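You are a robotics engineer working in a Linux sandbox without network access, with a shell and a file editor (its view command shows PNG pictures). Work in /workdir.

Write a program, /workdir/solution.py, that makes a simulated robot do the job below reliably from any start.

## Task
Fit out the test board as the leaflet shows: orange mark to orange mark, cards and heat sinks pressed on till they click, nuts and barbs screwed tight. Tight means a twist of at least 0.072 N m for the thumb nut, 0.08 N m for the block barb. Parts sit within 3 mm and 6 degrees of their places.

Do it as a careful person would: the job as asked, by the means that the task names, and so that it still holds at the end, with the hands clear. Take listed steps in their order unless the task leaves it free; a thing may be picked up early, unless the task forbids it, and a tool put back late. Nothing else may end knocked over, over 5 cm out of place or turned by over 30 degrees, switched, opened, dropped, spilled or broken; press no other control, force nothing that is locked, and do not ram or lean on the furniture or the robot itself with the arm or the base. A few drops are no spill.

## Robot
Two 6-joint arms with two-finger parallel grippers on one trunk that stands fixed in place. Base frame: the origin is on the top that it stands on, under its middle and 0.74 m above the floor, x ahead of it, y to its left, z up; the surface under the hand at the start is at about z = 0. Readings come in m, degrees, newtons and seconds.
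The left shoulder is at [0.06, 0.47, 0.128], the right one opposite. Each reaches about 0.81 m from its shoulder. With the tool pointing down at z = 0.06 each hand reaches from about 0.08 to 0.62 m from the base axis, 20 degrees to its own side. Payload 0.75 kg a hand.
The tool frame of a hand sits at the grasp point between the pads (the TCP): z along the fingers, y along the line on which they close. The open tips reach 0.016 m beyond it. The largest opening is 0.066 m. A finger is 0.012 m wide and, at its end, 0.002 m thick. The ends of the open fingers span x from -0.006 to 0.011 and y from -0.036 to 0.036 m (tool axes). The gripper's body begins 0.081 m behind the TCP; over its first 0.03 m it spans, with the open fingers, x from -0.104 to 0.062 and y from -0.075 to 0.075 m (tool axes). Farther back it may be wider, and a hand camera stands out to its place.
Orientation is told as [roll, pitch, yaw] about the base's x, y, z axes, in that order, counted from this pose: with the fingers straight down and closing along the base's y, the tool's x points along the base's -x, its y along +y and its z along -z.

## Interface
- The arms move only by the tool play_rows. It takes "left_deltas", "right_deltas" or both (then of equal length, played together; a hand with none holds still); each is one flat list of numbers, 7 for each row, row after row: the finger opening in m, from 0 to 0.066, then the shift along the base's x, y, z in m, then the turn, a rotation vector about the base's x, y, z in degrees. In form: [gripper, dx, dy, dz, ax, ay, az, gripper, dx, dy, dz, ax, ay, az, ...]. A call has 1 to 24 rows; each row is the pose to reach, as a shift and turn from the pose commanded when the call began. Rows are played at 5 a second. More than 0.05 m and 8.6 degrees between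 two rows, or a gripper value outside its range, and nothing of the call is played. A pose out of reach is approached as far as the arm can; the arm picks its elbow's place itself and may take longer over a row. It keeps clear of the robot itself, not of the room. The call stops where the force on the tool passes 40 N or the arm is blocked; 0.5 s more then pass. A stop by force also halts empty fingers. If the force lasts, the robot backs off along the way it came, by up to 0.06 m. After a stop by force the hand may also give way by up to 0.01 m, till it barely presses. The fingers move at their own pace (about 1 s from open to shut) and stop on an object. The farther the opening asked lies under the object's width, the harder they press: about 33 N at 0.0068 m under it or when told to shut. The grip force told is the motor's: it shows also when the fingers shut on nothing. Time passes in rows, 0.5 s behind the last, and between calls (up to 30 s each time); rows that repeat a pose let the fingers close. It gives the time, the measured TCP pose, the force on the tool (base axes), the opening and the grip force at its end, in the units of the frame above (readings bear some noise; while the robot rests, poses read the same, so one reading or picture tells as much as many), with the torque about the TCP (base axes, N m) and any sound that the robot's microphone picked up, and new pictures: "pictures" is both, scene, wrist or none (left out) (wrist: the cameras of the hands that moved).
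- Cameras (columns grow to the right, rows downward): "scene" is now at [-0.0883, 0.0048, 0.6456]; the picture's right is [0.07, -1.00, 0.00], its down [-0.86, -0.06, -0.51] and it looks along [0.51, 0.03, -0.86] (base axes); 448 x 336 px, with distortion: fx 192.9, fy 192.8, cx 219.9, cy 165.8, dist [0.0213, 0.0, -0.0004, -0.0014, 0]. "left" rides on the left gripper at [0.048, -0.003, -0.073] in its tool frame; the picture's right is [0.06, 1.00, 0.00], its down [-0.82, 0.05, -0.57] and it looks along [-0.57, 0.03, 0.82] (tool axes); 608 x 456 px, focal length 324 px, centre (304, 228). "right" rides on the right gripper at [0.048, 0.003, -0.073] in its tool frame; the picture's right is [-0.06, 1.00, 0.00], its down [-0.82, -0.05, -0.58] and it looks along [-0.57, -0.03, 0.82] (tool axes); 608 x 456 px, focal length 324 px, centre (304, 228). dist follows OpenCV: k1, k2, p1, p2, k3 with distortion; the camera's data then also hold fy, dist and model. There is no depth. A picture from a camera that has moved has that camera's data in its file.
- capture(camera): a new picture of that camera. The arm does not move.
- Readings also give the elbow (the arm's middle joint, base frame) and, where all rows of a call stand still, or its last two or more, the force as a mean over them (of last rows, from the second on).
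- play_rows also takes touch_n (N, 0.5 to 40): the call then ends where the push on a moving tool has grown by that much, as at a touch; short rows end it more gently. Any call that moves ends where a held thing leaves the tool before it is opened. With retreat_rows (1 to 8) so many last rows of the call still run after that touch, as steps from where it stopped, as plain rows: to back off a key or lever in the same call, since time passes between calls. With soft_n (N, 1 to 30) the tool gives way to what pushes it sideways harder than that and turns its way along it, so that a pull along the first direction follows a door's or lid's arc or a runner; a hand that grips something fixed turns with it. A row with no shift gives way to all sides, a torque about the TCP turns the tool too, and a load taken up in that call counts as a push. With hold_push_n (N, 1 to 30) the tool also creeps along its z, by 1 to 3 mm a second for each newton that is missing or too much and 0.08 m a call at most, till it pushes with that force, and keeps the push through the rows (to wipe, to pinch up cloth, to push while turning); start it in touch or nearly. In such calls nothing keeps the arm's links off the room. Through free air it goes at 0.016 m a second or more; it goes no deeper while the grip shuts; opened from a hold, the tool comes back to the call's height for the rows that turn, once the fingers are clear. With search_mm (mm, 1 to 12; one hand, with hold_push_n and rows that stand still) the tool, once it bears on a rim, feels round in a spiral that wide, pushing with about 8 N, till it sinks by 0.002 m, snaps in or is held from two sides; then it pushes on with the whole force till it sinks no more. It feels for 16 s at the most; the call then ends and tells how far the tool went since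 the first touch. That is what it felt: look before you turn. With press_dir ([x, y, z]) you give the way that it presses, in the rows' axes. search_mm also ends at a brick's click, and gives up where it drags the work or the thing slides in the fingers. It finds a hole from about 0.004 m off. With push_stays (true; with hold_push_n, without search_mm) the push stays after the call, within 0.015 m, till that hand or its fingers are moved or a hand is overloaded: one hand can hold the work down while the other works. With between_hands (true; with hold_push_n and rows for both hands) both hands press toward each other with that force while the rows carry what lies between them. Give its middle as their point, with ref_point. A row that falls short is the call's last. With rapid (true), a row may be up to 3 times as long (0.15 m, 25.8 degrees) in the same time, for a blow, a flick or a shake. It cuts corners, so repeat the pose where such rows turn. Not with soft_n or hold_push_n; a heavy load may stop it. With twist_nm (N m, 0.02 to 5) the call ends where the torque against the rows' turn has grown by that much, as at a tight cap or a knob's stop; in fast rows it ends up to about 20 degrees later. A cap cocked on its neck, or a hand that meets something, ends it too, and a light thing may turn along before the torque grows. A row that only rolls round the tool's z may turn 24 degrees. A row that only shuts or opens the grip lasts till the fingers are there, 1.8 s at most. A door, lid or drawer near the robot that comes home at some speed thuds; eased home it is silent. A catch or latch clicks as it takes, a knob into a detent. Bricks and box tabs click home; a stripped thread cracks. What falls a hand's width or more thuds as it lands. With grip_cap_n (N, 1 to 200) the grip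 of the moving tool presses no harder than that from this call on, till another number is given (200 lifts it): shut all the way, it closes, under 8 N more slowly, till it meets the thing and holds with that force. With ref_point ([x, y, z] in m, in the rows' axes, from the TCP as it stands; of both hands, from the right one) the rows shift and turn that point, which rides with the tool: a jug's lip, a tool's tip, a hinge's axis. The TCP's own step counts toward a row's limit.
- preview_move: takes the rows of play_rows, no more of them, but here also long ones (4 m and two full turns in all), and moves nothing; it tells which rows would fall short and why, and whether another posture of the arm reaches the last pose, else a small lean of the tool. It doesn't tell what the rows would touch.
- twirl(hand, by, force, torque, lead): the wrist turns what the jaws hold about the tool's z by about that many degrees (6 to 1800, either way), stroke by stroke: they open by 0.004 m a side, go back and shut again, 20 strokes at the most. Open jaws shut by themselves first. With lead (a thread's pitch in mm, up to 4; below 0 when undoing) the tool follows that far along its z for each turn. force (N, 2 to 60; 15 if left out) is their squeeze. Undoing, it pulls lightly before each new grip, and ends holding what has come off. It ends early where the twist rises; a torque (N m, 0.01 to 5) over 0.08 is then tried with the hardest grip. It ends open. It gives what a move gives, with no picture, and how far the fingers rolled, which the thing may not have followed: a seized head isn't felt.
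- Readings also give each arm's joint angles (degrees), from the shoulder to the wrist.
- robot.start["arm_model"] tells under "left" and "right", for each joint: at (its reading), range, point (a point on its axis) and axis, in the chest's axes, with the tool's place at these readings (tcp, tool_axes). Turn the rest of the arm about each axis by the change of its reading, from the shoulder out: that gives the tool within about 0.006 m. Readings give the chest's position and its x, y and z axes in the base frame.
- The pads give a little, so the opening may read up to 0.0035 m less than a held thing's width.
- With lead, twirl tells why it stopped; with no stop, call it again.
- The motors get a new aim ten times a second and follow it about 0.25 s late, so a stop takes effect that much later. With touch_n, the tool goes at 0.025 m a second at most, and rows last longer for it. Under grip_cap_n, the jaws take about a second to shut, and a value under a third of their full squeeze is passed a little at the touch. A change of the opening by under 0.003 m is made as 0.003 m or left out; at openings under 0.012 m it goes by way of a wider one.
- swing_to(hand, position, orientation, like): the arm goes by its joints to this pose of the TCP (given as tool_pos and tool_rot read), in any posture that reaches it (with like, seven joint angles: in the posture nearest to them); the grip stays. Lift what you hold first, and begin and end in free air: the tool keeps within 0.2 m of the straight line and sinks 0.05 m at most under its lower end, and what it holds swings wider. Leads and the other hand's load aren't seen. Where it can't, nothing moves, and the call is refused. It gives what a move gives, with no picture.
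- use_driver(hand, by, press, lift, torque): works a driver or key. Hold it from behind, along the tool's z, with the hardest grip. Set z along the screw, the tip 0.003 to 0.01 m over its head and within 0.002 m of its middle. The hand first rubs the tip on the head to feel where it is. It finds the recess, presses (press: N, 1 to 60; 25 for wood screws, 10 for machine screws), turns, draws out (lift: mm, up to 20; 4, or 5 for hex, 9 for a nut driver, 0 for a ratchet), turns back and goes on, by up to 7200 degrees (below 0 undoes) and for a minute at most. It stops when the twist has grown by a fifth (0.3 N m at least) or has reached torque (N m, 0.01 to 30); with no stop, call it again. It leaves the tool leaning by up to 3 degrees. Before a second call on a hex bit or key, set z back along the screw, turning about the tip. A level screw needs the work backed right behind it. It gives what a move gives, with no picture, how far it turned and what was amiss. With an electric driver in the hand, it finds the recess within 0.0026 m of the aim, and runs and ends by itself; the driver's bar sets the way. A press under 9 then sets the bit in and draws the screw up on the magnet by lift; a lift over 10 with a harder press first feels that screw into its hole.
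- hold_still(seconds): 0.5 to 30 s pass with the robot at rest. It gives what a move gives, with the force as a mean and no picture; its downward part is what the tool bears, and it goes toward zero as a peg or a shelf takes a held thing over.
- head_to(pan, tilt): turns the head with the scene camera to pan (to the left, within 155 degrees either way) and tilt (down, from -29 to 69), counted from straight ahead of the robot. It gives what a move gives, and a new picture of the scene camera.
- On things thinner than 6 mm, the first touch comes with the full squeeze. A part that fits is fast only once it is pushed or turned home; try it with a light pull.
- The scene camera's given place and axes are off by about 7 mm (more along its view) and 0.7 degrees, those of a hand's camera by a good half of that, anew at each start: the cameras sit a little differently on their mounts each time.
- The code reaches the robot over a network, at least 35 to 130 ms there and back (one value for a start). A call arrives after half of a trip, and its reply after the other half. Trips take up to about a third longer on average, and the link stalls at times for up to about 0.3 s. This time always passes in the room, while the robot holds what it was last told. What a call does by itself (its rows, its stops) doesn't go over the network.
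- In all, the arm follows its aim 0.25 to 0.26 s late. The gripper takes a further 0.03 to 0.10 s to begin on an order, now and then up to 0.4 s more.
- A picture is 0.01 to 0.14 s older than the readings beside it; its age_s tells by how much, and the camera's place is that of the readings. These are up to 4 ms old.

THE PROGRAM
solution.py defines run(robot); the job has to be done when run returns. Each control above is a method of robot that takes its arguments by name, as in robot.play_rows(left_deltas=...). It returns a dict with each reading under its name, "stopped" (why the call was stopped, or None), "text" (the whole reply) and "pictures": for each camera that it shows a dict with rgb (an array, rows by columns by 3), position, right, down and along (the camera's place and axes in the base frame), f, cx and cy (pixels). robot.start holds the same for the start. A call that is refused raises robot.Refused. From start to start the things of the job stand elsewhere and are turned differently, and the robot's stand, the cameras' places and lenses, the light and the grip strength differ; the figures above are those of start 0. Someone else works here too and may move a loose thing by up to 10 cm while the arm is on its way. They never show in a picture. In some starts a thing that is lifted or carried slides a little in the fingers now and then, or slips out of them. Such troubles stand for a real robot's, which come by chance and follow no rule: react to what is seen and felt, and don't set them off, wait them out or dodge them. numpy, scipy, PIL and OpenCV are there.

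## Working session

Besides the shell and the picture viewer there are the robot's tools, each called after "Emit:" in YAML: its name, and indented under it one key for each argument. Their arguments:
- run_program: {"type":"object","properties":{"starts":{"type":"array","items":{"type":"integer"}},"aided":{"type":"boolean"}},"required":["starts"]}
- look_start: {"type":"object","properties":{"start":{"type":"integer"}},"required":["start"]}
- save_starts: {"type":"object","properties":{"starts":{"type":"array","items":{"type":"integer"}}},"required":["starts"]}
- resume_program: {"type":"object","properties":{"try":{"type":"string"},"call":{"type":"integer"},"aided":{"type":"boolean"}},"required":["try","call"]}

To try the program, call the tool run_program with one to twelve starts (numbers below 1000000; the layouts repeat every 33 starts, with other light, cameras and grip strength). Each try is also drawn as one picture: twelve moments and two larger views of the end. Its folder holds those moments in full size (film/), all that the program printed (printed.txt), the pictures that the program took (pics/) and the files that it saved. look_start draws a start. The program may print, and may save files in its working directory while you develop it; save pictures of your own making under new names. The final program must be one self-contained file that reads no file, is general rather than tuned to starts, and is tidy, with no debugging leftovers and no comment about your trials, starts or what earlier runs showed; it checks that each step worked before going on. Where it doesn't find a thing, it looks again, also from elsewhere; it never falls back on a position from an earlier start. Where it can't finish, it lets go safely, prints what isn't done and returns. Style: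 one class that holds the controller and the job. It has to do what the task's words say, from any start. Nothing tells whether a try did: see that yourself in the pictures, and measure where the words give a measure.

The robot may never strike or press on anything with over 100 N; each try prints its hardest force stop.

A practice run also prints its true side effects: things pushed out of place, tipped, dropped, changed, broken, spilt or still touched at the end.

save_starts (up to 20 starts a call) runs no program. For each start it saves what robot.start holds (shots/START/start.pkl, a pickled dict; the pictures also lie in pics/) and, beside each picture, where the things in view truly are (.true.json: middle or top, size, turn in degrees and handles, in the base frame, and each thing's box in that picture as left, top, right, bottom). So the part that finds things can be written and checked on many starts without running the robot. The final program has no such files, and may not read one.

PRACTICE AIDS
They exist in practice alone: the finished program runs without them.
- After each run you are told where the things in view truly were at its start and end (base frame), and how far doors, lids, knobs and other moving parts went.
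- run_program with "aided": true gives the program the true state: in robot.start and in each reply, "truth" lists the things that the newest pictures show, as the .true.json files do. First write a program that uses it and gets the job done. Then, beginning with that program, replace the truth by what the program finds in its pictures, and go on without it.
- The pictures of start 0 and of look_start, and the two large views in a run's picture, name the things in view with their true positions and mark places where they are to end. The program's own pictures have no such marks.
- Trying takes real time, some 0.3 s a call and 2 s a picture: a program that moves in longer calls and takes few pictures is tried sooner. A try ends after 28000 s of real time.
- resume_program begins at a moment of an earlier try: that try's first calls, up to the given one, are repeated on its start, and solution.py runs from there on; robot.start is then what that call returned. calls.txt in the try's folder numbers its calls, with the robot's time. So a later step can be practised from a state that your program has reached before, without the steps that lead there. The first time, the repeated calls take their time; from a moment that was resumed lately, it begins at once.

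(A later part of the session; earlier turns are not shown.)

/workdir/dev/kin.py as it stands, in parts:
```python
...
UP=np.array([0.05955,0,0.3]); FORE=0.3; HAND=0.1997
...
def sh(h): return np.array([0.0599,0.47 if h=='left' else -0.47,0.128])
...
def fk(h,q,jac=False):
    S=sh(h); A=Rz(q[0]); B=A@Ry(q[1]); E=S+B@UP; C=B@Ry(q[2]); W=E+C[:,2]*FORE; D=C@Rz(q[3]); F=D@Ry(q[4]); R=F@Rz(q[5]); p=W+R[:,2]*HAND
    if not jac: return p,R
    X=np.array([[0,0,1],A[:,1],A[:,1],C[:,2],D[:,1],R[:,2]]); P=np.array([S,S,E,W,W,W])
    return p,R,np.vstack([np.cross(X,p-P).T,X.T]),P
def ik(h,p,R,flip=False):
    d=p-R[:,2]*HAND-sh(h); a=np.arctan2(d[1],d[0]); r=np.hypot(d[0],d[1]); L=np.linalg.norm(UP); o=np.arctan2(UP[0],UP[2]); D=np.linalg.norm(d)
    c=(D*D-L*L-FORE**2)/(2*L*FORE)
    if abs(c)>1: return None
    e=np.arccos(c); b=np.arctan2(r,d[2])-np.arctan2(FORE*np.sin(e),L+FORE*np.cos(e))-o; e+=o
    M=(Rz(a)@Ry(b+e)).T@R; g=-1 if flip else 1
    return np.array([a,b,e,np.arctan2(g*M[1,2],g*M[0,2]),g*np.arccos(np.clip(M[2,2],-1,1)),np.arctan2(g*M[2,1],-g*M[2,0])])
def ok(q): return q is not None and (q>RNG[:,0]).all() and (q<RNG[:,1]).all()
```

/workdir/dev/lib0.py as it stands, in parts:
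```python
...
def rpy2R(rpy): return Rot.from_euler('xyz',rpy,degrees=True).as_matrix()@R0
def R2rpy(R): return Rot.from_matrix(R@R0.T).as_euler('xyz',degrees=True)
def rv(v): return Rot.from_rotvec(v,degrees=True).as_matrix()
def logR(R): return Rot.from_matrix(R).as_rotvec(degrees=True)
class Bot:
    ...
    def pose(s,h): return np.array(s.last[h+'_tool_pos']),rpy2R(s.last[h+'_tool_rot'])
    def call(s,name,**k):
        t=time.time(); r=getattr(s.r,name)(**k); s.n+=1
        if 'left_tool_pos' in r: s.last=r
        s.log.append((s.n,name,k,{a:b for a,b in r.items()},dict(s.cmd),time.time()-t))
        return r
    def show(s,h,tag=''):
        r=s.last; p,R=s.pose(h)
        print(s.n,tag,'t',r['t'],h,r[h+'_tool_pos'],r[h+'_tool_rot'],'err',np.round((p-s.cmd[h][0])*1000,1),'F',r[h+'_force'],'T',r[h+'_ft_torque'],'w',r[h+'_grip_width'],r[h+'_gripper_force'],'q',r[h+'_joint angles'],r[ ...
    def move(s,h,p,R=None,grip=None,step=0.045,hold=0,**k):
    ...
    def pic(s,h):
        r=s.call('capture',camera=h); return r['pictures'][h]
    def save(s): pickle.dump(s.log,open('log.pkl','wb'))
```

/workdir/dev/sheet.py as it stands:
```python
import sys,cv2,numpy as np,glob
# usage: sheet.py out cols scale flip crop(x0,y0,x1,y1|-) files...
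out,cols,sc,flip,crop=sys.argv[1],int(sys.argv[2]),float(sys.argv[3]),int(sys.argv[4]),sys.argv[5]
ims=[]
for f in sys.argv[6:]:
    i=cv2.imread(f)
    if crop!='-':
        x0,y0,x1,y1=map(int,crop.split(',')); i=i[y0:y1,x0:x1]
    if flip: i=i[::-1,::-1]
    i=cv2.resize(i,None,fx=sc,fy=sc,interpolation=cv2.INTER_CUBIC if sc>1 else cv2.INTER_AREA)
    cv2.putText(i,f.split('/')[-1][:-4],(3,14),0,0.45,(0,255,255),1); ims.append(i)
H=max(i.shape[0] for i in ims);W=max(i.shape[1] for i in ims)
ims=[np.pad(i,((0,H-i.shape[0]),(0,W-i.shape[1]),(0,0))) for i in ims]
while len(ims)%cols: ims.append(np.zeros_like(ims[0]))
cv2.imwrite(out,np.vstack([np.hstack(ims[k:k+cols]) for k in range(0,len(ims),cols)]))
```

```bash
cd /workdir; cut -c1-200 runs/007_start0/out.txt | awk '{ if ($1=="STOP"||$1=="skip") print; else print $1,$2,$6,$7,$8,$9,$10,$11}' | cut -c1-170
```

```text
2 narrow [0.2466, 0.4365, 0.0461] [-0.6, 14.2, -10.0]
4 narrow [0.2645, 0.3918, 0.0417] [0.3, 14.8, 49.9]
6 narrow [0.3112, 0.3816, 0.0413] [0.4, 13.9, 110.0]
8 narrow [0.3199, 0.3565, 0.0212] [-0.3, -15.9, 109.9]
10 narrow [0.23, 0.3899, 0.0233] [0.1, -15.5, 30.3]
12 narrow [0.234, 0.4155, 0.024] [-0.2, -15.3, 8.9]
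14 narrow [0.3267, 0.4158, 0.021] [-1.7, -15.3, -69.8]
18 square [0.4163, 0.3957, 0.0484] [26.2, 1.6, 53.6]
20 square [0.4479, 0.3518, 0.0407] [25.6, 0.2, 114.5]
22 square [0.4947, 0.35, 0.0326] [24.6, -1.2, 174.2]
24 square [0.4975, 0.3446, 0.0333] [18.2, -4.9, 174.8]
STOP stopped in row 7 (left hand): the force on the tool passed its limit at 52 N (the readings are from after the stop); the commanded pose is now the measured one
26 square [0.4764, 0.3493, 0.0329] [17.1, -2.9, 148.9]
28 square [0.4673, 0.3772, 0.0277] [18.8, -8.9, 179.3]
30 square [0.5636, 0.3997, 0.0291] [19.8, -8.4, 100.8]
34 card [0.4951, 0.2056, 0.0456] [23.5, -16.0, 115.8]
36 card [0.4827, 0.1806, 0.0382] [26.9, -21.1, 138.4]
38 card [0.4851, 0.1782, 0.0477] [26.7, -19.5, 139.0]
40 card [0.4847, 0.1783, 0.0475] [26.7, -19.5, 139.2]
STOP stopped in row 8 (left hand): the force on the tool passed its limit at 50 N (the readings are from after the stop); the commanded pose is now the measured one
42 card [0.4261, 0.226, 0.0474] [24.4, -15.4, 91.5]
STOP stopped in row 12 (left hand): the force on the tool passed its limit at 40 N (the readings are from after the stop); the commanded pose is now the measured one
44 card [0.4468, 0.2775, 0.0431] [9.8, -6.8, 18.2]
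46 card [0.5991, 0.3226, 0.0409] [-1.2, -14.6, -139.5]
UNREACHABLE left ] [-1.27222187e-14 -1.50000000e+01 -1.45346737e+02]  
49 mem [0.2387, 0.3037, 0.1066] [2.6, 16.2, -36.3]
51 mem [0.2193, 0.2308, 0.1072] [3.4, 15.9, 23.5]
53 mem [0.276, 0.1806, 0.1051] [3.5, 14.8, 83.8]
55 mem [0.268, 0.1351, 0.0655] [0.5, -14.6, 83.6]
57 mem [0.1713, 0.2568, 0.0659] [0.6, -14.2, 4.2]
59 mem [0.2727, 0.3742, 0.0663] [-0.7, -14.0, -76.3]
61 mem [0.4091, 0.2931, 0.0647] [-1.0, -15.0, -155.7]
65 long [0.1315, 0.2131, 0.066] [3.4, 12.7, -72.6]
67 long [0.1169, 0.2096, 0.0638] [3.9, 13.3, -54.4]
69 long [0.1136, 0.1605, 0.0634] [4.7, 12.6, 5.1]
71 long [0.1106, 0.1576, 0.0593] [6.7, 7.6, 6.2]
73 long [0.123, 0.2187, 0.0594] [6.3, 8.7, -46.6]
75 long [0.222, 0.2192, 0.0591] [4.9, 7.9, -126.8]
77 long [0.2377, 0.1228, 0.058] [5.2, 6.6, 153.3]
82 cpu [0.2121, -0.2317, 0.0556] [0.9, 15.2, 57.0]
84 cpu [0.2635, -0.2274, 0.0539] [1.9, 14.4, 117.4]
86 cpu [0.2899, -0.1881, 0.0529] [2.1, 13.5, 177.3]
88 cpu [0.3183, -0.191, 0.0325] [1.9, -16.1, 177.1]
90 cpu [0.2529, -0.2619, 0.0324] [1.8, -15.3, 97.4]
92 cpu [0.1676, -0.2122, 0.0343] [0.5, -15.0, 17.6]
94 cpu [0.1685, -0.2098, 0.0342] [0.6, -15.2, 15.3]
STOP stopped in row 4 (right hand): the force on the tool passed its limit at 40 N (the readings are from after the stop); the commanded pose is now the measured one
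98 block [0.1876, -0.226, 0.0312] [19.7, -14.0, 110.4]
STOP stopped in row 4 (right hand): the force on the tool passed its limit at 50 N (the readings are from after the stop); the commanded pose is now the measured one
100 block [0.1874, -0.2262, 0.0324] [21.5, -9.3, 114.8]
STOP stopped in row 3 (right hand): the force on the tool passed its limit at 54 N (the readings are from after the stop); the commanded pose is now the measured one
102 block [0.1896, -0.2296, 0.0321] [22.4, -8.9, 127.8]
STOP stopped in row 3 (right hand): the force on the tool passed its limit at 60 N (the readings are from after the stop); the commanded pose is now the measured one
104 block [0.1945, -0.2334, 0.0333] [23.5, -14.2, 137.7]
STOP stopped in row 5 (right hand): the arm was blocked (hand on something outside); the commanded pose is now the measured one
106 block [0.1926, -0.2326, 0.0323] [18.9, -15.6, 131.5]
STOP stopped in row 9 (right hand): the arm was blocked (hand on something outside); the commanded pose is now the measured one
108 block [0.1869, -0.2061, 0.0297] [17.3, -6.9, 80.3]
STOP stopped in row 7 (right hand): the force on the tool passed its limit at 44 N (the readings are from after the stop); the commanded pose is now the measured one
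110 block [0.1921, -0.184, 0.0271] [14.7, 2.8, 42.1]
114 barb [0.2779, -0.3026, 0.0519] [0.4, 13.8, 37.4]
116 barb [0.3236, -0.3227, 0.0469] [1.5, 14.2, 97.7]
118 barb [0.3621, -0.2953, 0.0464] [1.5, 13.1, 157.8]
120 barb [0.3903, -0.3016, 0.0314] [-0.1, -16.1, 158.5]
122 barb [0.3027, -0.3494, 0.0268] [1.0, -15.6, 77.7]
STOP stopped in row 8 (right hand): the force on the tool passed its limit at 40 N (the readings are from after the stop); the commanded pose is now the measured one
124 barb [0.2775, -0.3285, 0.0286] [-1.6, -14.2, 37.6]
126 barb [0.3049, -0.1971, 0.0229] [-0.9, -16.3, -81.5]
130 spring [0.3877, -0.1837, 0.0399] [0.2, 15.1, 40.7]
132 spring [0.4379, -0.1971, 0.0341] [1.5, 14.9, 101.2]
134 spring [0.4755, -0.1677, 0.03] [1.5, 13.5, 161.2]
136 spring [0.4993, -0.1736, 0.0231] [0.5, -16.0, 162.1]
138 spring [0.4295, -0.2333, 0.0228] [-0.5, -15.9, 79.8]
140 spring [0.3506, -0.1554, 0.017] [-0.9, -15.1, 0.9]
STOP stopped in row 3 (right hand): the force on the tool passed its limit at 51 N (the readings are from after the stop); the commanded pose is now the measured one
142 spring [0.347, -0.1526, 0.0184] [-5.1, -13.5, -2.5]
146 nut [0.1347, -0.1366, 0.042] [1.1, 14.1, 76.3]
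148 nut [0.1345, -0.1369, 0.0413] [1.2, 14.2, 76.3]
150 nut [0.1345, -0.137, 0.0411] [1.2, 14.2, 76.3]
152 nut [0.155, -0.1303, 0.0303] [28.8, 28.9, 85.5]
154 nut [0.1507, -0.2019, 0.0368] [32.7, 23.6, 6.9]
STOP stopped in row 4 (right hand): the force on the tool passed its limit at 40 N (the readings are from after the stop); the commanded pose is now the measured one
156 nut [0.1501, -0.2067, 0.0371] [33.1, 23.0, -6.4]
STOP stopped in row 3 (right hand): the force on the tool passed its limit at 45 N (the readings are from after the stop); the commanded pose is now the measured one
158 nut [0.1506, -0.2028, 0.0365] [29.1, 22.7, -11.7]
```

```bash
cd /workdir; cat > dev/ex.py <<'EOF'
import pickle,sys,cv2,os
# export pictures of a log by call number
d=sys.argv[1]; L=pickle.load(open(d+'/log.pkl','rb')); os.makedirs(d+'/p',exist_ok=True)
for l in L:
    for c,p in l[3].get('pictures',{}).items(): cv2.imwrite(f'{d}/p/{l[0]}.png',p['rgb'][:,:,::-1])
EOF
python3 dev/ex.py runs/007_start0; P=runs/007_start0/p; python3 dev/sheet.py v/a.png 4 1.3 1 130,10,478,260 $P/{3,5,7,9,11,15,19,23,25,31,66,70}.png
```

```text
(no output)
```

View /workdir/v/a.png

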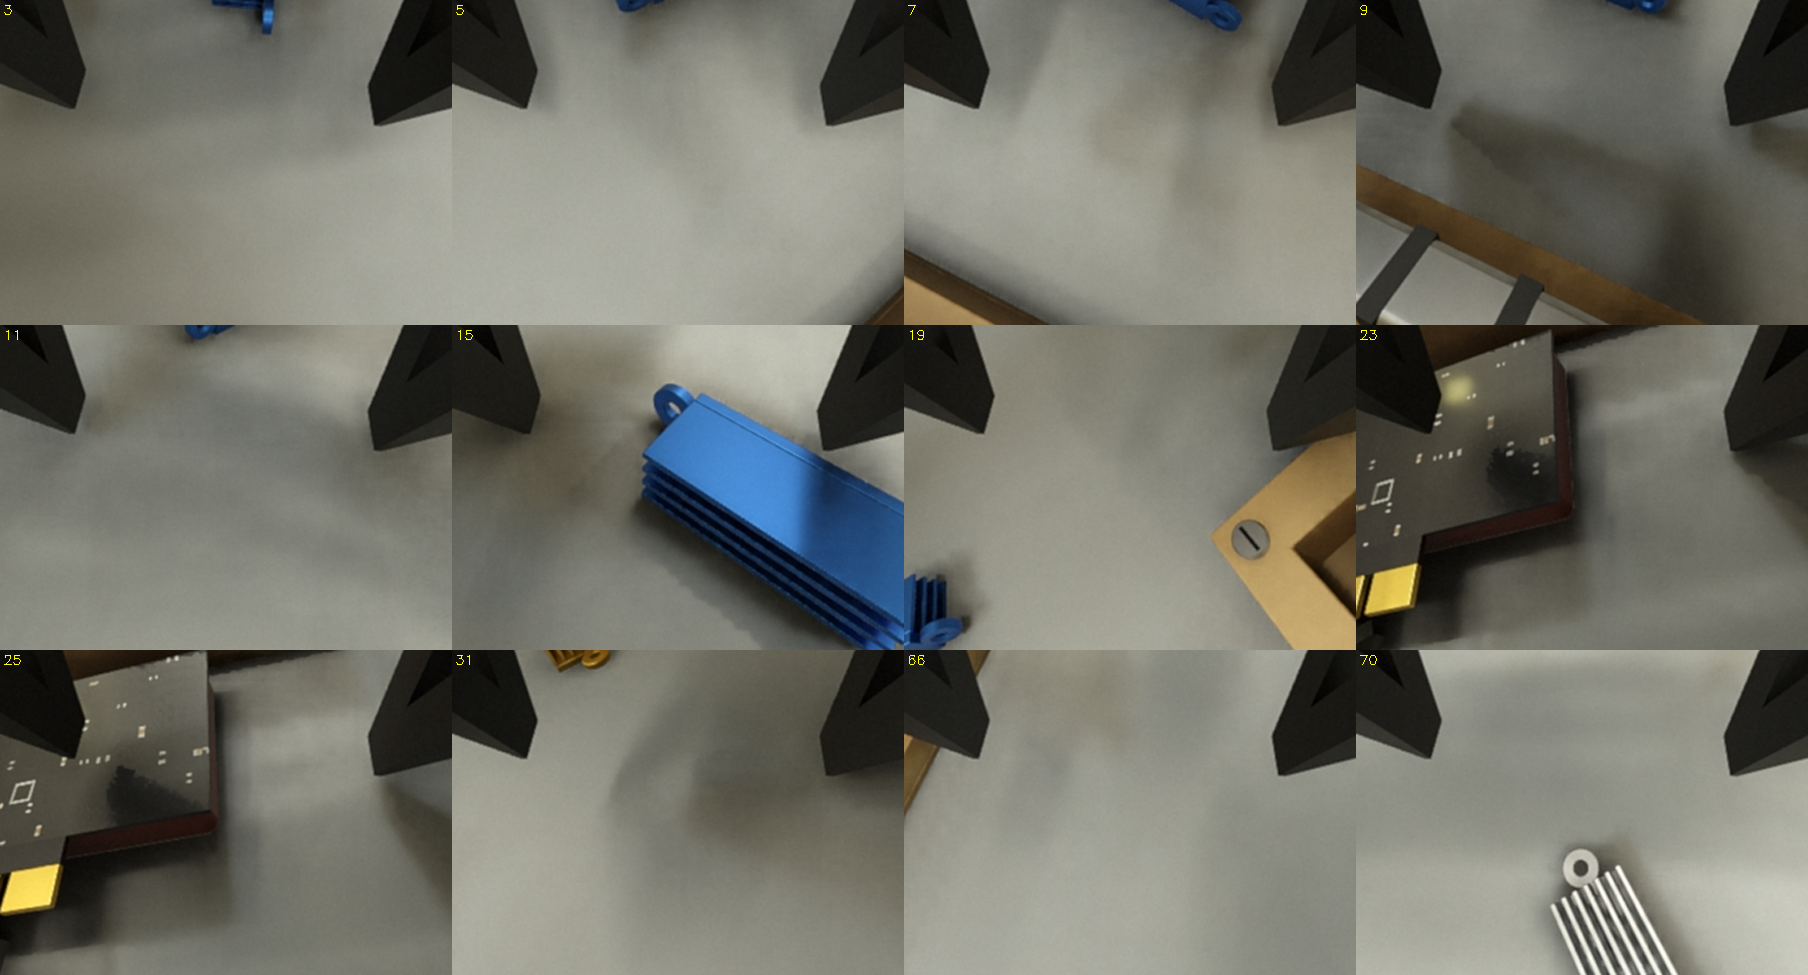

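```bash
cd /workdir; python3 - <<'EOF'
import pickle
L=pickle.load(open('runs/007_start0/log.pkl','rb'))
known=('t:','left_','right_','chest','head','taken','left joints','right joints')
for l in L:
    x=[s for s in l[3]['text'].split('\n') if not s.startswith(known)]
    if x and l[0] in (12,16,17,18,48,65,67,69,71,94,95,96,97,144,145,146,148): print(l[0],[s[:330] for s in x], l[3].get('left_joint angles' if l[0]<80 else 'right_joint angles'))
EOF
```

```text
12 ["left hand out of reach, approached as far as the arm can: row 4 (row 4: the arm would meet the robot's body; short by 0.01 m and 8.0 degrees)"] [26.9, -26.6, 0.0, 160.0, -15.2, 34.9, 47.3]
48 ['stops so far: 3, the hardest at 52 N'] [15.4, 49.7, 0.0, 49.6, -1.1, 83.2, -9.5]
65 ["left hand out of reach, approached as far as the arm can: row 8 (row 8: the arm would meet the robot's body; short by 0.036 m and 6.0 degrees)", 'stops so far: 3, the hardest at 52 N'] [76.4, 0.4, 0.0, 123.4, -2.8, 69.1, 4.7]
67 ["left hand out of reach, approached as far as the arm can: row 3 (row 3: the arm would meet the robot's body; short by 0.004 m and 4.0 degrees)", 'stops so far: 3, the hardest at 52 N'] [76.6, 1.3, 0.0, 123.0, 1.5, 69.6, 21.1]
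69 ['stops so far: 3, the hardest at 52 N'] [73.0, 5.0, 0.0, 118.2, 12.6, 64.7, 71.3]
71 ["left hand out of reach, approached as far as the arm can: row 2 (row 2: the arm would meet the robot's body; short by 0.011 m and 9.0 degrees)", 'stops so far: 3, the hardest at 52 N'] [76.6, 6.1, 0.0, 117.1, 7.4, 64.7, 78.6]
94 ["right hand out of reach, approached as far as the arm can: row 1 (row 1: the arm would meet the robot's body; short by 0.007 m and 6.0 degrees)", 'stops so far: 3, the hardest at 52 N'] [76.5, -5.2, 0.0, 138.3, -20.1, 40.6, 75.7]
96 ["right hand out of reach, approached as far as the arm can: row 1 (row 1: the arm would meet the robot's body; short by 0.038 m and 0.0 degrees)", 'stops so far: 3, the hardest at 52 N'] [76.7, -5.1, 0.0, 138.0, -20.2, 41.2, 75.8]
97 ['stops so far: 3, the hardest at 52 N'] [54.3, 2.1, 0.0, 129.9, 23.5, 55.9, -66.0]
144 ['stops so far: 12, the hardest at 60 N'] [54.6, 13.1, 0.0, 90.9, -14.8, 74.0, 62.2]
145 ['stops so far: 12, the hardest at 60 N'] [47.9, 14.4, 0.0, 85.8, 0.8, 79.6, 18.7]
146 ["right hand out of reach, approached as far as the arm can: row 7 (row 7: the arm would meet the robot's body; short by 0.007 m and 2.0 degrees)", 'stops so far: 12, the hardest at 60 N'] [76.7, 15.9, 0.0, 107.4, 1.3, 70.9, -0.1]
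148 ["right hand out of reach, approached as far as the arm can: row 1 (row 1: the arm would meet the robot's body; short by 0.006 m and 7.0 degrees)", 'stops so far: 12, the hardest at 60 N'] [76.7, 16.0, 0.0, 107.4, 1.3, 70.9, -0.1]
```

```bash
cd /workdir; cat > solution.py <<'EOF'
import sys; sys.path.insert(0,'/workdir/dev')
from lib0 import *
def run(robot):
    sys.stdout=open('out.txt','w')
    b=Bot(robot)
    b.move('right',[0.25,-0.45,0.2],[0,0,0])
    h='left'
    b.move(h,[0.3,0.3,0.15],[0,0,-35]); b.show(h)
    p0,Rc=b.cmd[h]
    for r,z in [(0.13,0.03),(0.2,0.03),(0.3,0.03),(0.4,0.03),(0.3,0.15),(0.5,0.03)]:
        for sg in (-1,1):
            rows=[]
            for a in np.arange(0,130,6)*sg:
                p=sh(h)*[1,1,0]+[r*np.cos(np.radians(a)),r*np.sin(np.radians(a)),z]
                rows+=[0.066,*(p-p0),*logR(rpy2R([0,0,a])@Rc.T)]
            t=time.time()
            try:
                x=robot.preview_move(left_deltas=[float(v) for v in rows]); print(r,z,sg,'%.1f'%(time.time()-t),x['text'][:900])
            except robot.Refused as e: print('refused',e)
    print(x.keys())
    b.save(); sys.stdout.flush()
EOF
```

```text
(no output)
```

Emit:
run_program:
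  starts: [0]

```text
start 0: the program ran to its end; ended at 5 s after 14 calls; force stops 0; side effects: none; picture: runs/008_start0/film.png
truly, at the start (base frame, m): processor middle [0.243, -0.183, 0.016], turned 0.0 degrees; water block middle [0.416, -0.236, 0.014], turned -174.0 degrees; mounting spring middle [0.43, -0.151, 0.009], turned -143.0 degrees; narrow heat sink middle [0.298, 0.428, 0.007], turned 167.0 degrees; long heat sink middle [0.055, 0.15, 0.007], turned 35.0 degrees; square heat sink middle [0.487, 0.466, 0.008], turned -48.0 degrees; thumb nut middle [0.193, 0.047, 0.008], turned 87.0 degrees; thumb nut middle [0.136, -0.098, 0.008], turned 3.0 degrees; thumb nut middle [0.068, -0.311, 0.008], turned -9.0 degrees; thumb nut middle [0.069, -0.225, 0.008], turned 89.0 degrees; block barb middle [0.317, -0.274, 0.014], turned -47.0 degrees; block barb middle [0.564, -0.176, 0.01], turned 1.0 degrees; memory stick middle [0.295, 0.308, 0.022], turned -90.0 degrees; memory stick middle [0.295, 0.276, 0.022], turned -90.0 degrees; memory stick middle [0.295, 0.244, 0.022], turned 90.0 degrees; memory stick middle [0.295, 0.212, 0.022], turned -90.0 degrees
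truly, at the end (base frame, m): processor middle [0.243, -0.183, 0.016], turned 0.0 degrees; water block middle [0.416, -0.236, 0.014], turned -174.0 degrees; narrow heat sink middle [0.298, 0.428, 0.007], turned 167.0 degrees; long heat sink middle [0.055, 0.15, 0.007], turned 35.0 degrees; square heat sink middle [0.487, 0.466, 0.008], turned -48.0 degrees; thumb nut middle [0.193, 0.047, 0.008], turned 87.0 degrees; thumb nut middle [0.136, -0.098, 0.008], turned 3.0 degrees; thumb nut middle [0.068, -0.311, 0.008], turned -9.0 degrees; thumb nut middle [0.069, -0.225, 0.008], turned 89.0 degrees; block barb middle [0.317, -0.274, 0.014], turned -47.0 degrees; block barb middle [0.564, -0.176, 0.01], turned 1.0 degrees; memory stick middle [0.295, 0.308, 0.022], turned -90.0 degrees; memory stick middle [0.295, 0.276, 0.022], turned -90.0 degrees; memory stick middle [0.295, 0.244, 0.022], turned 90.0 degrees; memory stick middle [0.295, 0.212, 0.022], turned -90.0 degrees; graphics card middle [0.499, 0.262, 0.008], turned -87.0 degrees
```

```bash
cd /workdir; cat runs/008_start0/out.txt | cut -c1-700
```

```text
2  t 4.2 left [0.2989, 0.3007, 0.1494] [-0.6, 0.6, -34.8] err [-1.1  0.7 -0.6] F [3.4, -3.5, 1.4] T [0.1, 0.06, 0.02] w 0.066 0.0 q [34.9, -9.9, 0.0, 116.3, 0.6, 74.2, -0.2] None 1.97s
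0.13 0.03 -1 1.5 left hand would fall short: row 1, 2, 3, 4, 5, 6, 7, 8, 9, 10, 11, 12, 13, 14, 15, 16, 17, 18, 19, 20, 21, 22 (row 1: the arm would meet the robot's body; short by 0.014 m and 2.0 degrees; no clear posture reaches the last pose from here)
0.13 0.03 1 1.4 left hand would fall short: row 1, 2, 3, 4, 5, 6, 7, 8, 9, 10, 11, 12, 13, 14, 15, 16, 17, 18, 19, 20, 21, 22 (row 1: the arm would meet the robot's body; short by 0.014 m and 2.0 degrees; no clear posture reaches the last pose from here)
0.2 0.03 -1 0.7 left hand would fall short: row 14, 15, 16, 17, 18, 19, 20, 21, 22 (row 14: the arm would meet the robot's body; short by 0.004 m and 1.0 degrees; no clear posture reaches the last pose from here)
0.2 0.03 1 0.8 left hand would fall short: row 12, 13, 14, 15, 16, 17, 18, 19, 20, 21, 22 (row 12: the arm would meet the robot's body; short by 0.005 m and 1.0 degrees; no clear posture reaches the last pose from here)
0.3 0.03 -1 0.8 left hand would fall short: row 14, 15, 16, 17, 18, 19, 20, 21, 22 (row 14: the arm would meet the robot's body; short by 0.007 m and 1.0 degrees; no clear posture reaches the last pose from here)
0.3 0.03 1 0.8 left hand would fall short: row 12, 13, 14, 15, 16, 17, 18, 19, 20, 21, 22 (row 12: the arm would meet the robot's body; short by 0.007 m and 1.0 degrees; no clear posture reaches the last pose from here)
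0.4 0.03 -1 0.9 left hand would fall short: row 14, 15, 16, 17, 18, 19, 20, 21, 22 (row 14: the arm would meet the robot's body; short by 0.008 m and 1.0 degrees; no clear posture reaches the last pose from here)
0.4 0.03 1 1.0 left hand would fall short: row 12, 13, 14, 15, 16, 17, 18, 19, 20, 21, 22 (row 12: the arm would meet the robot's body; short by 0.008 m and 1.0 degrees; no clear posture reaches the last pose from here)
0.3 0.15 -1 0.7 left hand would fall short: row 14, 15, 16, 17, 18, 19, 20, 21, 22 (row 14: the arm would meet the robot's body; short by 0.007 m and 1.0 degrees; no clear posture reaches the last pose from here)
0.3 0.15 1 0.8 left hand would fall short: row 12, 13, 14, 15, 16, 17, 18, 19, 20, 21, 22 (row 12: the arm would meet the robot's body; short by 0.007 m and 1.0 degrees; no clear posture reaches the last pose from here)
0.5 0.03 -1 1.7 left hand would fall short: row 14, 15, 16, 17, 18, 19, 20, 21, 22 (row 14: the arm would meet the robot's body; short by 0.01 m and 1.0 degrees; no clear posture reaches the last pose from here)
0.5 0.03 1 2.0 left hand would fall short: row 12, 13, 14, 15, 16, 17, 18, 19, 20, 21, 22 (row 12: the arm would meet the robot's body; short by 0.007 m and 1.0 degrees; no clear posture reaches the last pose from here)
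dict_keys(['stopped', 'text', 'left hand would fall short', 'pictures'])
```

```bash
cd /workdir; cat >> dev/kin.py <<'EOF'
def coords(q):
    L=np.linalg.norm(UP); o=np.arctan2(UP[0],UP[2])
    return np.array([q[0],L*np.sin(q[1]+o)+FORE*np.sin(q[1]+q[2]),L*np.cos(q[1]+o)+FORE*np.cos(q[1]+q[2]),q[3],q[1]+q[2]+q[4],q[5]])
def uncoords(c):
    L=np.linalg.norm(UP); o=np.arctan2(UP[0],UP[2])
    e=np.arccos(np.clip((c[1]**2+c[2]**2-L*L-FORE**2)/(2*L*FORE),-1,1)); b=np.arctan2(c[1],c[2])-np.arctan2(FORE*np.sin(e),L+FORE*np.cos(e))-o; e+=o
    return np.array([c[0],b,e,c[3],c[4]-b-e,c[5]])
def good(h,q):
    if not ok(q): return False
    w=np.degrees(q[0])*(-1 if h=='left' else 1)
    return -62<w<75.5 and q[2]>np.radians(20) and abs(q[5])<np.radians(170)
EOF
cat >> dev/lib0.py <<'EOF'
def glide(s,h,p,R,grip=None,step=0.045,ang=8,**k):
    if np.shape(R)==(3,): R=rpy2R(R)
    q1=ik(h,np.array(p,float),R)
    if not good(h,q1): print('UNREACHABLE',h,p,R2rpy(R)); return None
    if grip is not None: s.grip[h]=grip
    c0=coords(ik(h,*s.cmd[h])); c1=coords(q1); n=1
    while True:
        P=[fk(h,uncoords(c0+(c1-c0)*i/n)) for i in range(n+1)]
        m=max(max(np.linalg.norm(a[0]-b[0])/step,np.linalg.norm(logR(a[1]@b[1].T))/ang) for a,b in zip(P,P[1:]))
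        if m<=1: break
        n=max(n+1,int(n*m))
    P=P[1:]
    while P:
        p0,Rc=s.cmd[h]; rows=[]; ch=P[:20]; P=P[20:]
        for a,b in ch: rows+=[s.grip[h],*(a-p0),*logR(b@Rc.T)]
        k.setdefault('pictures','none')
        r=s.call('play_rows',**{h+'_deltas':[float(x) for x in rows]},**k)
        if r['stopped'] or 'out of reach' in r['text']:
            s.cmd[h]=s.pose(h); print('STOP',r['stopped'],[l for l in r['text'].split('\n') if 'reach' in l]); return r
        s.cmd[h]=ch[-1]
    return r
Bot.glide=glide
EOF
cat > solution.py <<'EOF'
import sys; sys.path.insert(0,'/workdir/dev')
from lib0 import *
CAM=np.array([0.048,0,-0.073]); AL=np.array([-0.57,0,0.82])
def run(robot):
    sys.stdout=open('out.txt','w')
    b=Bot(robot); rng=np.random.default_rng(1)
    T=robot.start['truth']; m=np.mean([t['centre'] for t in T if t['name']=='memory stick' and abs(t['centre'][2]-0.022)<0.002][:1],0)
    c0=np.array([m[0]+0.015,0.03,0.01])
    b.glide('right',[0.3,-0.42,0.2],[0,0,0])
    for h in ['left','right']:
        n=0
        for g in (0.066,0.04,0.02,0.0,0.066): b.move(h,b.cmd[h][0],grip=g,hold=3); b.pic(h)
        while n<36:
            R=rpy2R([rng.uniform(-12,12),rng.uniform(-25,30),rng.uniform(-180,180)])
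            c=c0+[*rng.uniform(-0.08,0.08,2),0]; dirn=rv(R[:,1]*10)@(R@AL)
            p=c-dirn*rng.uniform(0.16,0.3)-R@CAM
            q=ik(h,p,R)
            if p[2]<0.085 or p[0]>0.45 or p[0]<0.15 or not good(h,q): continue
            if abs(q[5]-ik(h,*b.cmd[h])[5])>1.6: continue
            b.glide(h,p,R); b.show(h); b.pic(h); n+=1
            if n%12==0:
                for ax in range(3):
                    for d in [1,1,1,2,-1,-1,-2,-2,-3,-3]:
                        e=np.zeros(3); e[ax]=d*0.001*(1 if ax==n//12-1 else 0)
                        if ax==n//12-1: b.move(h,b.cmd[h][0]+e); b.show(h,'small'); b.pic(h)
        b.glide(h,[0.3,0.42 if h=='left' else -0.42,0.2],[0,0,0])
    b.save(); sys.stdout.flush()
EOF
```

```text
(no output)
```

Emit:
run_program:
  starts: [0,20,13]
  aided: true

```text
start 0: the program crashed; ended at 191 s after 248 calls; force stops 0; side effects: none; picture: runs/009_start0/film.png
truly, at the start (base frame, m): processor middle [0.243, -0.183, 0.016], turned 0.0 degrees; water block middle [0.416, -0.236, 0.014], turned -174.0 degrees; mounting spring middle [0.43, -0.151, 0.009], turned -143.0 degrees; narrow heat sink middle [0.298, 0.428, 0.007], turned 167.0 degrees; long heat sink middle [0.055, 0.15, 0.007], turned 35.0 degrees; square heat sink middle [0.487, 0.466, 0.008], turned -48.0 degrees; thumb nut middle [0.193, 0.047, 0.008], turned 87.0 degrees; thumb nut middle [0.136, -0.098, 0.008], turned 3.0 degrees; thumb nut middle [0.068, -0.311, 0.008], turned -9.0 degrees; thumb nut middle [0.069, -0.225, 0.008], turned 89.0 degrees; block barb middle [0.317, -0.274, 0.014], turned -47.0 degrees; block barb middle [0.564, -0.176, 0.01], turned 1.0 degrees; memory stick middle [0.295, 0.308, 0.022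], turned -90.0 degrees; memory stick middle [0.295, 0.276, 0.022], turned -90.0 degrees; memory stick middle [0.295, 0.244, 0.022], turned 90.0 degrees; memory stick middle [0.295, 0.212, 0.022], turned -90.0 degrees
truly, at the end (base frame, m): processor middle [0.243, -0.183, 0.016], turned 0.0 degrees; water block middle [0.416, -0.236, 0.014], turned -174.0 degrees; mounting spring middle [0.15, -0.036, 0.009], turned 117.0 degrees; mounting spring middle [0.169, -0.135, 0.009], turned 48.0 degrees; mounting spring middle [0.147, 0.039, 0.009], turned -166.0 degrees; narrow heat sink middle [0.298, 0.428, 0.007], turned 167.0 degrees; long heat sink middle [0.055, 0.15, 0.007], turned 35.0 degrees; square heat sink middle [0.487, 0.466, 0.008], turned -48.0 degrees; thumb nut middle [0.193, 0.047, 0.008], turned 87.0 degrees; thumb nut middle [0.136, -0.098, 0.008], turned 3.0 degrees; thumb nut middle [0.068, -0.311, 0.008], turned -9.0 degrees; thumb nut middle [0.069, -0.225, 0.008], turned 89.0 degrees; block barb middle [0.317, -0.274, 0.014], turned -47.0 degrees; block barb middle [0.564, -0.176, 0.01], turned 1.0 degrees; memory stick middle [0.295, 0.308, 0.022], turned -90.0 degrees; memory stick middle [0.295, 0.276, 0.022], turned -90.0 degrees
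Traceback (most recent call last):
  File "solution.py", line 19, in run
    if abs(q[5]-ik(h,*b.cmd[h])[5])>1.6: continue
                ~~~~~~~~~~~~~~~^^^
TypeError: 'NoneType' object is not subscriptable

start 20: the program ran to its end; ended at 240 s after 288 calls; force stops 0; side effects: none; picture: runs/009_start20/film.png
truly, at the start (base frame, m): processor middle [0.244, -0.208, 0.013], turned 3.0 degrees; water block middle [0.495, -0.258, 0.014], turned -91.0 degrees; mounting spring middle [0.078, 0.034, 0.009], turned 64.0 degrees; mounting spring middle [0.292, -0.222, 0.013], turned -61.0 degrees; mounting spring middle [0.164, -0.286, 0.009], turned -177.0 degrees; mounting spring middle [0.454, -0.142, 0.009], turned 28.0 degrees; narrow heat sink middle [0.221, 0.44, 0.007], turned 67.0 degrees; long heat sink middle [0.096, 0.309, 0.007], turned 11.0 degrees; square heat sink middle [0.313, 0.433, 0.008], turned 51.0 degrees; thumb nut middle [0.166, -0.009, 0.008], turned -46.0 degrees; thumb nut middle [0.082, -0.163, 0.008], turned 91.0 degrees; thumb nut middle [0.317, -0.137, 0.008], turned 93.0 degrees; thumb nut middle [0.201, -0.138, 0.008], turned 78.0 degrees; block barb middle [0.086, -0.071, 0.01], turned 167.0 degrees; block barb middle [0.404, -0.17, 0.01], turned 64.0 degrees; memory stick middle [0.295, 0.308, 0.022], turned -90.0 degrees
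truly, at the end (base frame, m): processor middle [0.244, -0.208, 0.013], turned 3.0 degrees; water block middle [0.495, -0.258, 0.014], turned -91.0 degrees; mounting spring middle [0.078, 0.034, 0.009], turned 64.0 degrees; mounting spring middle [0.292, -0.222, 0.013], turned -61.0 degrees; mounting spring middle [0.164, -0.286, 0.009], turned -177.0 degrees; mounting spring middle [0.454, -0.142, 0.009], turned 28.0 degrees; narrow heat sink middle [0.221, 0.44, 0.007], turned 67.0 degrees; long heat sink middle [0.096, 0.309, 0.007], turned 11.0 degrees; square heat sink middle [0.313, 0.433, 0.008], turned 51.0 degrees; thumb nut middle [0.166, -0.009, 0.008], turned -46.0 degrees; thumb nut middle [0.082, -0.163, 0.008], turned 91.0 degrees; thumb nut middle [0.317, -0.137, 0.008], turned 93.0 degrees; thumb nut middle [0.201, -0.138, 0.008], turned 78.0 degrees; block barb middle [0.086, -0.071, 0.01], turned 167.0 degrees; block barb middle [0.404, -0.17, 0.01], turned 64.0 degrees; memory stick middle [0.295, 0.308, 0.022], turned -90.0 degrees

start 13: the program ran to its end; ended at 224 s after 288 calls; force stops 0; side effects: none; picture: runs/009_start13/film.png
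truly, at the start (base frame, m): processor middle [0.242, -0.232, 0.012], turned 15.0 degrees; water block middle [0.433, -0.231, 0.014], turned -82.0 degrees; mounting spring middle [0.108, -0.083, 0.009], turned 137.0 degrees; mounting spring middle [0.109, -0.038, 0.009], turned 141.0 degrees; mounting spring middle [0.159, -0.286, 0.009], turned -53.0 degrees; mounting spring middle [0.331, -0.137, 0.009], turned 112.0 degrees; narrow heat sink middle [0.303, 0.423, 0.007], turned -81.0 degrees; long heat sink middle [0.491, 0.154, 0.007], turned -94.0 degrees; square heat sink middle [0.028, 0.234, 0.008], turned -46.0 degrees; thumb nut middle [0.474, -0.137, 0.008], turned 153.0 degrees; thumb nut middle [0.388, -0.13, 0.008], turned 63.0 degrees; thumb nut middle [0.324, -0.188, 0.012], turned 77.0 degrees; thumb nut middle [0.179, 0.022, 0.008], turned 58.0 degrees; block barb middle [0.147, -0.05, 0.01], turned -70.0 degrees; block barb middle [0.491, -0.077, 0.01], turned 152.0 degrees; memory stick middle [0.295, 0.308, 0.022], turned -90.0 degrees
truly, at the end (base frame, m): processor middle [0.242, -0.232, 0.012], turned 15.0 degrees; water block middle [0.433, -0.231, 0.014], turned -82.0 degrees; mounting spring middle [0.108, -0.083, 0.009], turned 137.0 degrees; mounting spring middle [0.109, -0.038, 0.009], turned 141.0 degrees; mounting spring middle [0.159, -0.286, 0.009], turned -53.0 degrees; mounting spring middle [0.331, -0.137, 0.009], turned 112.0 degrees; narrow heat sink middle [0.303, 0.423, 0.007], turned -81.0 degrees; long heat sink middle [0.491, 0.154, 0.007], turned -94.0 degrees; square heat sink middle [0.028, 0.234, 0.008], turned -46.0 degrees; thumb nut middle [0.388, -0.13, 0.008], turned 63.0 degrees; thumb nut middle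 [0.324, -0.188, 0.012], turned 77.0 degrees; thumb nut middle [0.179, 0.022, 0.008], turned 58.0 degrees; block barb middle [0.147, -0.05, 0.01], turned -70.0 degrees; block barb middle [0.491, -0.077, 0.01], turned 152.0 degrees; memory stick middle [0.295, 0.308, 0.022], turned -90.0 degrees; memory stick middle [0.295, 0.276, 0.022], turned -90.0 degrees
```

```bash
cd /workdir; grep -c STOP runs/009*/out.txt; grep small runs/009_start0/out.txt | cut -c1-150 | head -30
```

```text
runs/009_start0/out.txt:1
runs/009_start13/out.txt:1
runs/009_start20/out.txt:1
36 small t 39.1 left [0.3161, 0.0285, 0.1552] [9.9, -1.6, -73.8] err [ -0.1   0.2 -13.5] F [1.6, -3.1, -1.2] T [-0.14, -0.03, -0.06] w 0.066 0.1 q [63
38 small t 39.9 left [0.3161, 0.0285, 0.1554] [9.9, -1.7, -73.8] err [ -1.1   0.2 -13.3] F [2.0, -3.4, -1.3] T [-0.15, 0.02, -0.04] w 0.066 0.0 q [63.
40 small t 40.7 left [0.316, 0.0286, 0.1556] [9.9, -1.6, -73.8] err [ -2.2   0.3 -13.1] F [1.3, -2.4, -2.5] T [-0.15, -0.03, -0.06] w 0.066 0.0 q [63.
42 small t 41.5 left [0.3165, 0.0291, 0.1572] [9.9, -1.6, -73.9] err [ -3.7   0.8 -11.5] F [-1.5, 2.1, -2.6] T [-0.16, -0.08, -0.04] w 0.066 0.1 q [63
44 small t 42.3 left [0.3166, 0.0291, 0.1575] [9.9, -1.6, -73.9] err [ -2.6   0.8 -11.2] F [0.1, -0.6, -1.8] T [-0.08, -0.02, -0.02] w 0.066 0.0 q [63
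46 small t 43.2 left [0.3167, 0.029, 0.1577] [9.9, -1.6, -73.9] err [ -1.5   0.7 -11. ] F [0.7, -3.1, 0.0] T [0.01, 0.06, -0.01] w 0.066 0.1 q [63.5, 
48 small t 44.0 left [0.3166, 0.029, 0.1576] [9.9, -1.7, -73.7] err [  0.4   0.7 -11.1] F [3.0, -4.7, 1.1] T [0.04, 0.03, 0.0] w 0.066 0.0 q [63.5, 29
50 small t 44.8 left [0.3141, 0.0281, 0.1571] [9.9, -1.6, -73.7] err [ -0.1  -0.2 -11.6] F [4.7, -7.4, 1.8] T [0.05, 0.07, -0.04] w 0.066 0.1 q [63.8,
52 small t 45.6 left [0.3118, 0.0283, 0.1565] [9.9, -1.4, -73.7] err [  0.6  -0.  -12.2] F [4.3, -8.4, 1.2] T [0.12, 0.12, 0.0] w 0.066 0.1 q [64.0, 2
54 small t 46.4 left [0.309, 0.0287, 0.1564] [9.9, -1.4, -73.7] err [  0.8   0.4 -12.3] F [4.1, -8.4, 1.2] T [0.13, 0.11, 0.02] w 0.066 0.0 q [64.3, 2
80 small t 73.1 left [0.3197, 0.0546, 0.0831] [-8.2, 2.1, -44.3] err [-3.8  3.1 -3.5] F [-2.5, 2.5, -0.6] T [-0.02, -0.1, 0.02] w 0.066 0.0 q [54.6, 3
82 small t 73.9 left [0.3201, 0.0548, 0.0831] [-8.2, 2.1, -44.4] err [-3.4  2.3 -3.5] F [-1.6, 2.2, 0.3] T [-0.01, -0.07, -0.02] w 0.066 0.0 q [54.5, 
84 small t 74.7 left [0.3209, 0.0554, 0.083] [-8.2, 2.1, -44.4] err [-2.6  1.9 -3.6] F [-0.1, 0.1, 0.3] T [0.02, -0.04, -0.02] w 0.066 0.1 q [54.4, 30
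86 small t 75.5 left [0.3211, 0.0565, 0.0821] [-8.2, 2.3, -44.5] err [-2.4  1.  -4.5] F [1.8, -4.1, 1.1] T [0.12, 0.03, -0.03] w 0.066 0.0 q [54.3, 30
88 small t 76.3 left [0.3209, 0.057, 0.0816] [-8.1, 2.4, -44.5] err [-2.6  2.5 -5. ] F [0.9, -1.2, 0.2] T [0.09, 0.01, -0.01] w 0.066 0.0 q [54.3, 30.
90 small t 77.2 left [0.3209, 0.057, 0.0816] [-8.1, 2.4, -44.5] err [-2.6  3.5 -5. ] F [-0.8, 1.0, -1.0] T [0.02, -0.04, 0.01] w 0.066 0.0 q [54.3, 30
92 small t 78.0 left [0.3213, 0.0564, 0.0824] [-8.2, 2.2, -44.5] err [-2.2  4.9 -4.2] F [-3.6, 5.4, -1.3] T [-0.09, -0.11, 0.02] w 0.066 0.1 q [54.3, 
94 small t 78.8 left [0.3227, 0.0541, 0.084] [-8.2, 2.1, -44.3] err [-0.8  4.6 -2.6] F [-3.7, 5.8, -0.3] T [-0.07, -0.1, 0.02] w 0.066 0.0 q [54.3, 30
96 small t 79.6 left [0.3225, 0.0515, 0.0844] [-8.2, 2.0, -44.3] err [-1.   5.  -2.2] F [-3.3, 6.6, -1.6] T [-0.11, -0.14, 0.0] w 0.066 0.1 q [54.5, 3
98 small t 80.4 left [0.3224, 0.048, 0.084] [-8.2, 2.1, -44.3] err [-1.1  4.5 -2.6] F [-4.2, 6.5, -0.3] T [-0.12, -0.1, 0.03] w 0.066 0.0 q [54.7, 31.
124 small t 102.4 left [0.2339, 0.1543, 0.1748] [5.4, 2.9, -98.6] err [ 0.4  0.9 -5.5] F [2.5, -4.2, 0.4] T [-0.05, 0.04, -0.03] w 0.066 0.2 q [64.6, 
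126 small t 103.2 left [0.2331, 0.1546, 0.1748] [5.3, 3.1, -98.7] err [-0.4  1.2 -6.5] F [1.3, -1.7, -1.6] T [-0.12, -0.04, 0.0] w 0.066 0.0 q [64.7, 
128 small t 104.1 left [0.2326, 0.1551, 0.1753] [5.2, 3.2, -98.6] err [-0.9  1.7 -7. ] F [0.5, -0.9, -2.6] T [-0.13, -0.04, -0.03] w 0.066 0.2 q [64.7
130 small t 104.9 left [0.2321, 0.1557, 0.1761] [5.1, 3.4, -98.6] err [-1.4  2.3 -8.2] F [0.4, -0.8, -3.5] T [-0.13, -0.05, -0.02] w 0.066 0.1 q [64.7
132 small t 105.7 left [0.2318, 0.1554, 0.1764] [5.1, 3.4, -98.7] err [-1.7  2.  -6.9] F [0.3, -0.3, -2.7] T [-0.04, 0.0, 0.0] w 0.066 0.0 q [64.7, 0.
134 small t 106.5 left [0.2319, 0.1552, 0.1766] [5.2, 3.3, -98.7] err [-1.6  1.8 -5.7] F [1.4, -2.4, 0.8] T [0.11, 0.07, 0.03] w 0.066 0.0 q [64.7, 0.
136 small t 107.3 left [0.2326, 0.1541, 0.1767] [5.4, 3.0, -98.7] err [-0.9  0.7 -3.6] F [1.7, -3.2, 0.4] T [0.08, 0.09, 0.02] w 0.066 0.0 q [64.7, 0.
138 small t 108.2 left [0.2329, 0.1536, 0.1767] [5.5, 2.8, -98.7] err [-0.6  0.2 -1.6] F [2.0, -4.2, 1.5] T [0.15, 0.09, 0.06] w 0.066 0.1 q [64.7, 0.
140 small t 109.0 left [0.233, 0.1531, 0.1754] [5.6, 2.6, -98.8] err [-0.5 -0.3  0.1] F [1.0, -3.0, 1.6] T [0.1, 0.05, -0.02] w 0.066 0.0 q [64.7, 0.5
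142 small t 109.8 left [0.2325, 0.1536, 0.1721] [5.6, 2.6, -98.8] err [-1.   0.2 -0.2] F [2.0, -4.2, 1.6] T [0.07, 0.11, 0.03] w 0.066 0.1 q [64.7, 0.
```

```bash
cd /workdir; grep -B1 -A1 STOP runs/009*/out.txt | cut -c1-420; python3 - <<'EOF'
import sys; sys.path.insert(0,'/workdir/dev')
from lib0 import *
import matplotlib
EOF
python3 - <<'EOF'
import sys; sys.path.insert(0,'/workdir/dev')
from lib0 import *
np.set_printoptions(precision=2,suppress=True,linewidth=170)
for d in ['009_start20']:
  L=pickle.load(open(f'/workdir/runs/{d}/log.pkl','rb'))
  print(np.mean([l[-1] for l in L if l[1]=='capture']),np.mean([l[-1] for l in L if l[1]!='capture']))
  for h in ['left']:
    for a,b in list(zip(L,L[1:]))[10:75]:
      if a[1]=='play_rows' and h+'_deltas' in a[2]:
        qc0=ik(h,*a[4][h]); qc=ik(h,*b[4][h]); r=a[3]; q=ik(h,np.array(r[h+'_tool_pos']),rpy2R(r[h+'_tool_rot'])); r2=b[3]; q2=ik(h,np.array(r2[h+'_tool_pos']),rpy2R(r2[h+'_tool_rot']))
        J=fk(h,q,True)[2]; tau=J.T@np.r_[r[h+'_force'],r[h+'_ft_torque']]
        print(a[0],'dq',np.round(np.degrees(qc-qc0),1),'e',np.degrees(q-qc),'tau',tau)
EOF
```

```text
runs/009_start0/out.txt-245  t 189.1 right [0.4001, -0.0563, 0.1043] [7.4, -22.6, 146.3] err [-1.  -2.6  1.5] F [-7.3, -7.2, -1.7] T [0.0, -0.07, -0.04] w 0.066 0.1 q [43.2, 52.5, 0.0, 32.9, 20.9, 106.5, -100.7] None 2.94s
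runs/009_start0/out.txt:STOP None ['right hand out of reach, approached as far as the arm can: row 6 (row 6: the arm is stretched; short by 0.022 m and 4.0 degrees)']
runs/009_start0/out.txt-247  t 191.1 right [0.2959, 0.0171, 0.1764] [4.6, 10.6, 159.9] err [0. 0. 0.] F [1.0, 1.1, 0.3] T [-0.04, 0.08, 0.04] w 0.066 0.0 q [68.1, 54.1, 0.0, 13.2, -12.1, 116.6, -96.5] None 2.90s
--
runs/009_start13/out.txt-245  t 189.0 right [0.3994, -0.0546, 0.1027] [7.1, -22.6, 146.3] err [-1.7 -0.9 -0.1] F [-7.6, -6.7, -1.6] T [0.02, -0.12, -0.06] w 0.066 0.2 q [43.4, 52.3, 0.0, 33.6, 20.9, 105.7, -100.7] None 2.68s
runs/009_start13/out.txt:STOP None ['right hand out of reach, approached as far as the arm can: row 6 (row 6: the arm is stretched; short by 0.011 m and 2.0 degrees)']
runs/009_start13/out.txt-247  t 190.8 right [0.2847, 0.0218, 0.1755] [4.7, 12.6, 160.4] err [0. 0. 0.] F [-0.9, -2.1, -0.4] T [0.16, -0.02, 0.09] w 0.066 0.1 q [70.1, 53.3, 0.0, 15.2, -14.1, 115.5, -95.5] None 2.16s
--
runs/009_start20/out.txt-245  t 202.5 right [0.3997, -0.0569, 0.1031] [7.2, -22.5, 146.6] err [-1.4 -3.2  0.3] F [-9.5, -7.4, -1.9] T [-0.02, -0.09, -0.01] w 0.0659 0.1 q [43.3, 52.0, 0.0, 34.1, 20.6, 105.8, -101.2] None 2.58s
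runs/009_start20/out.txt:STOP None ['right hand out of reach, approached as far as the arm can: row 6 (row 6: the arm is stretched; short by 0.022 m and 4.0 degrees)']
runs/009_start20/out.txt-247  t 204.4 right [0.2954, 0.0159, 0.1742] [5.1, 10.8, 160.1] err [0. 0. 0.] F [-0.2, -1.8, 0.3] T [0.0, 0.05, 0.03] w 0.0659 0.0 q [68.2, 54.0, 0.0, 13.7, -12.3, 116.6, -96.6] None 2.95s
1.2125358077841746 2.023715221718566Traceback (most recent call last):
  File "<stdin>", line 3, in <module>
ModuleNotFoundError: No module named 'matplotlib'
Traceback (most recent call last):
  File "<stdin>", line 10, in <module>
KeyError: 'left_tool_pos'
```

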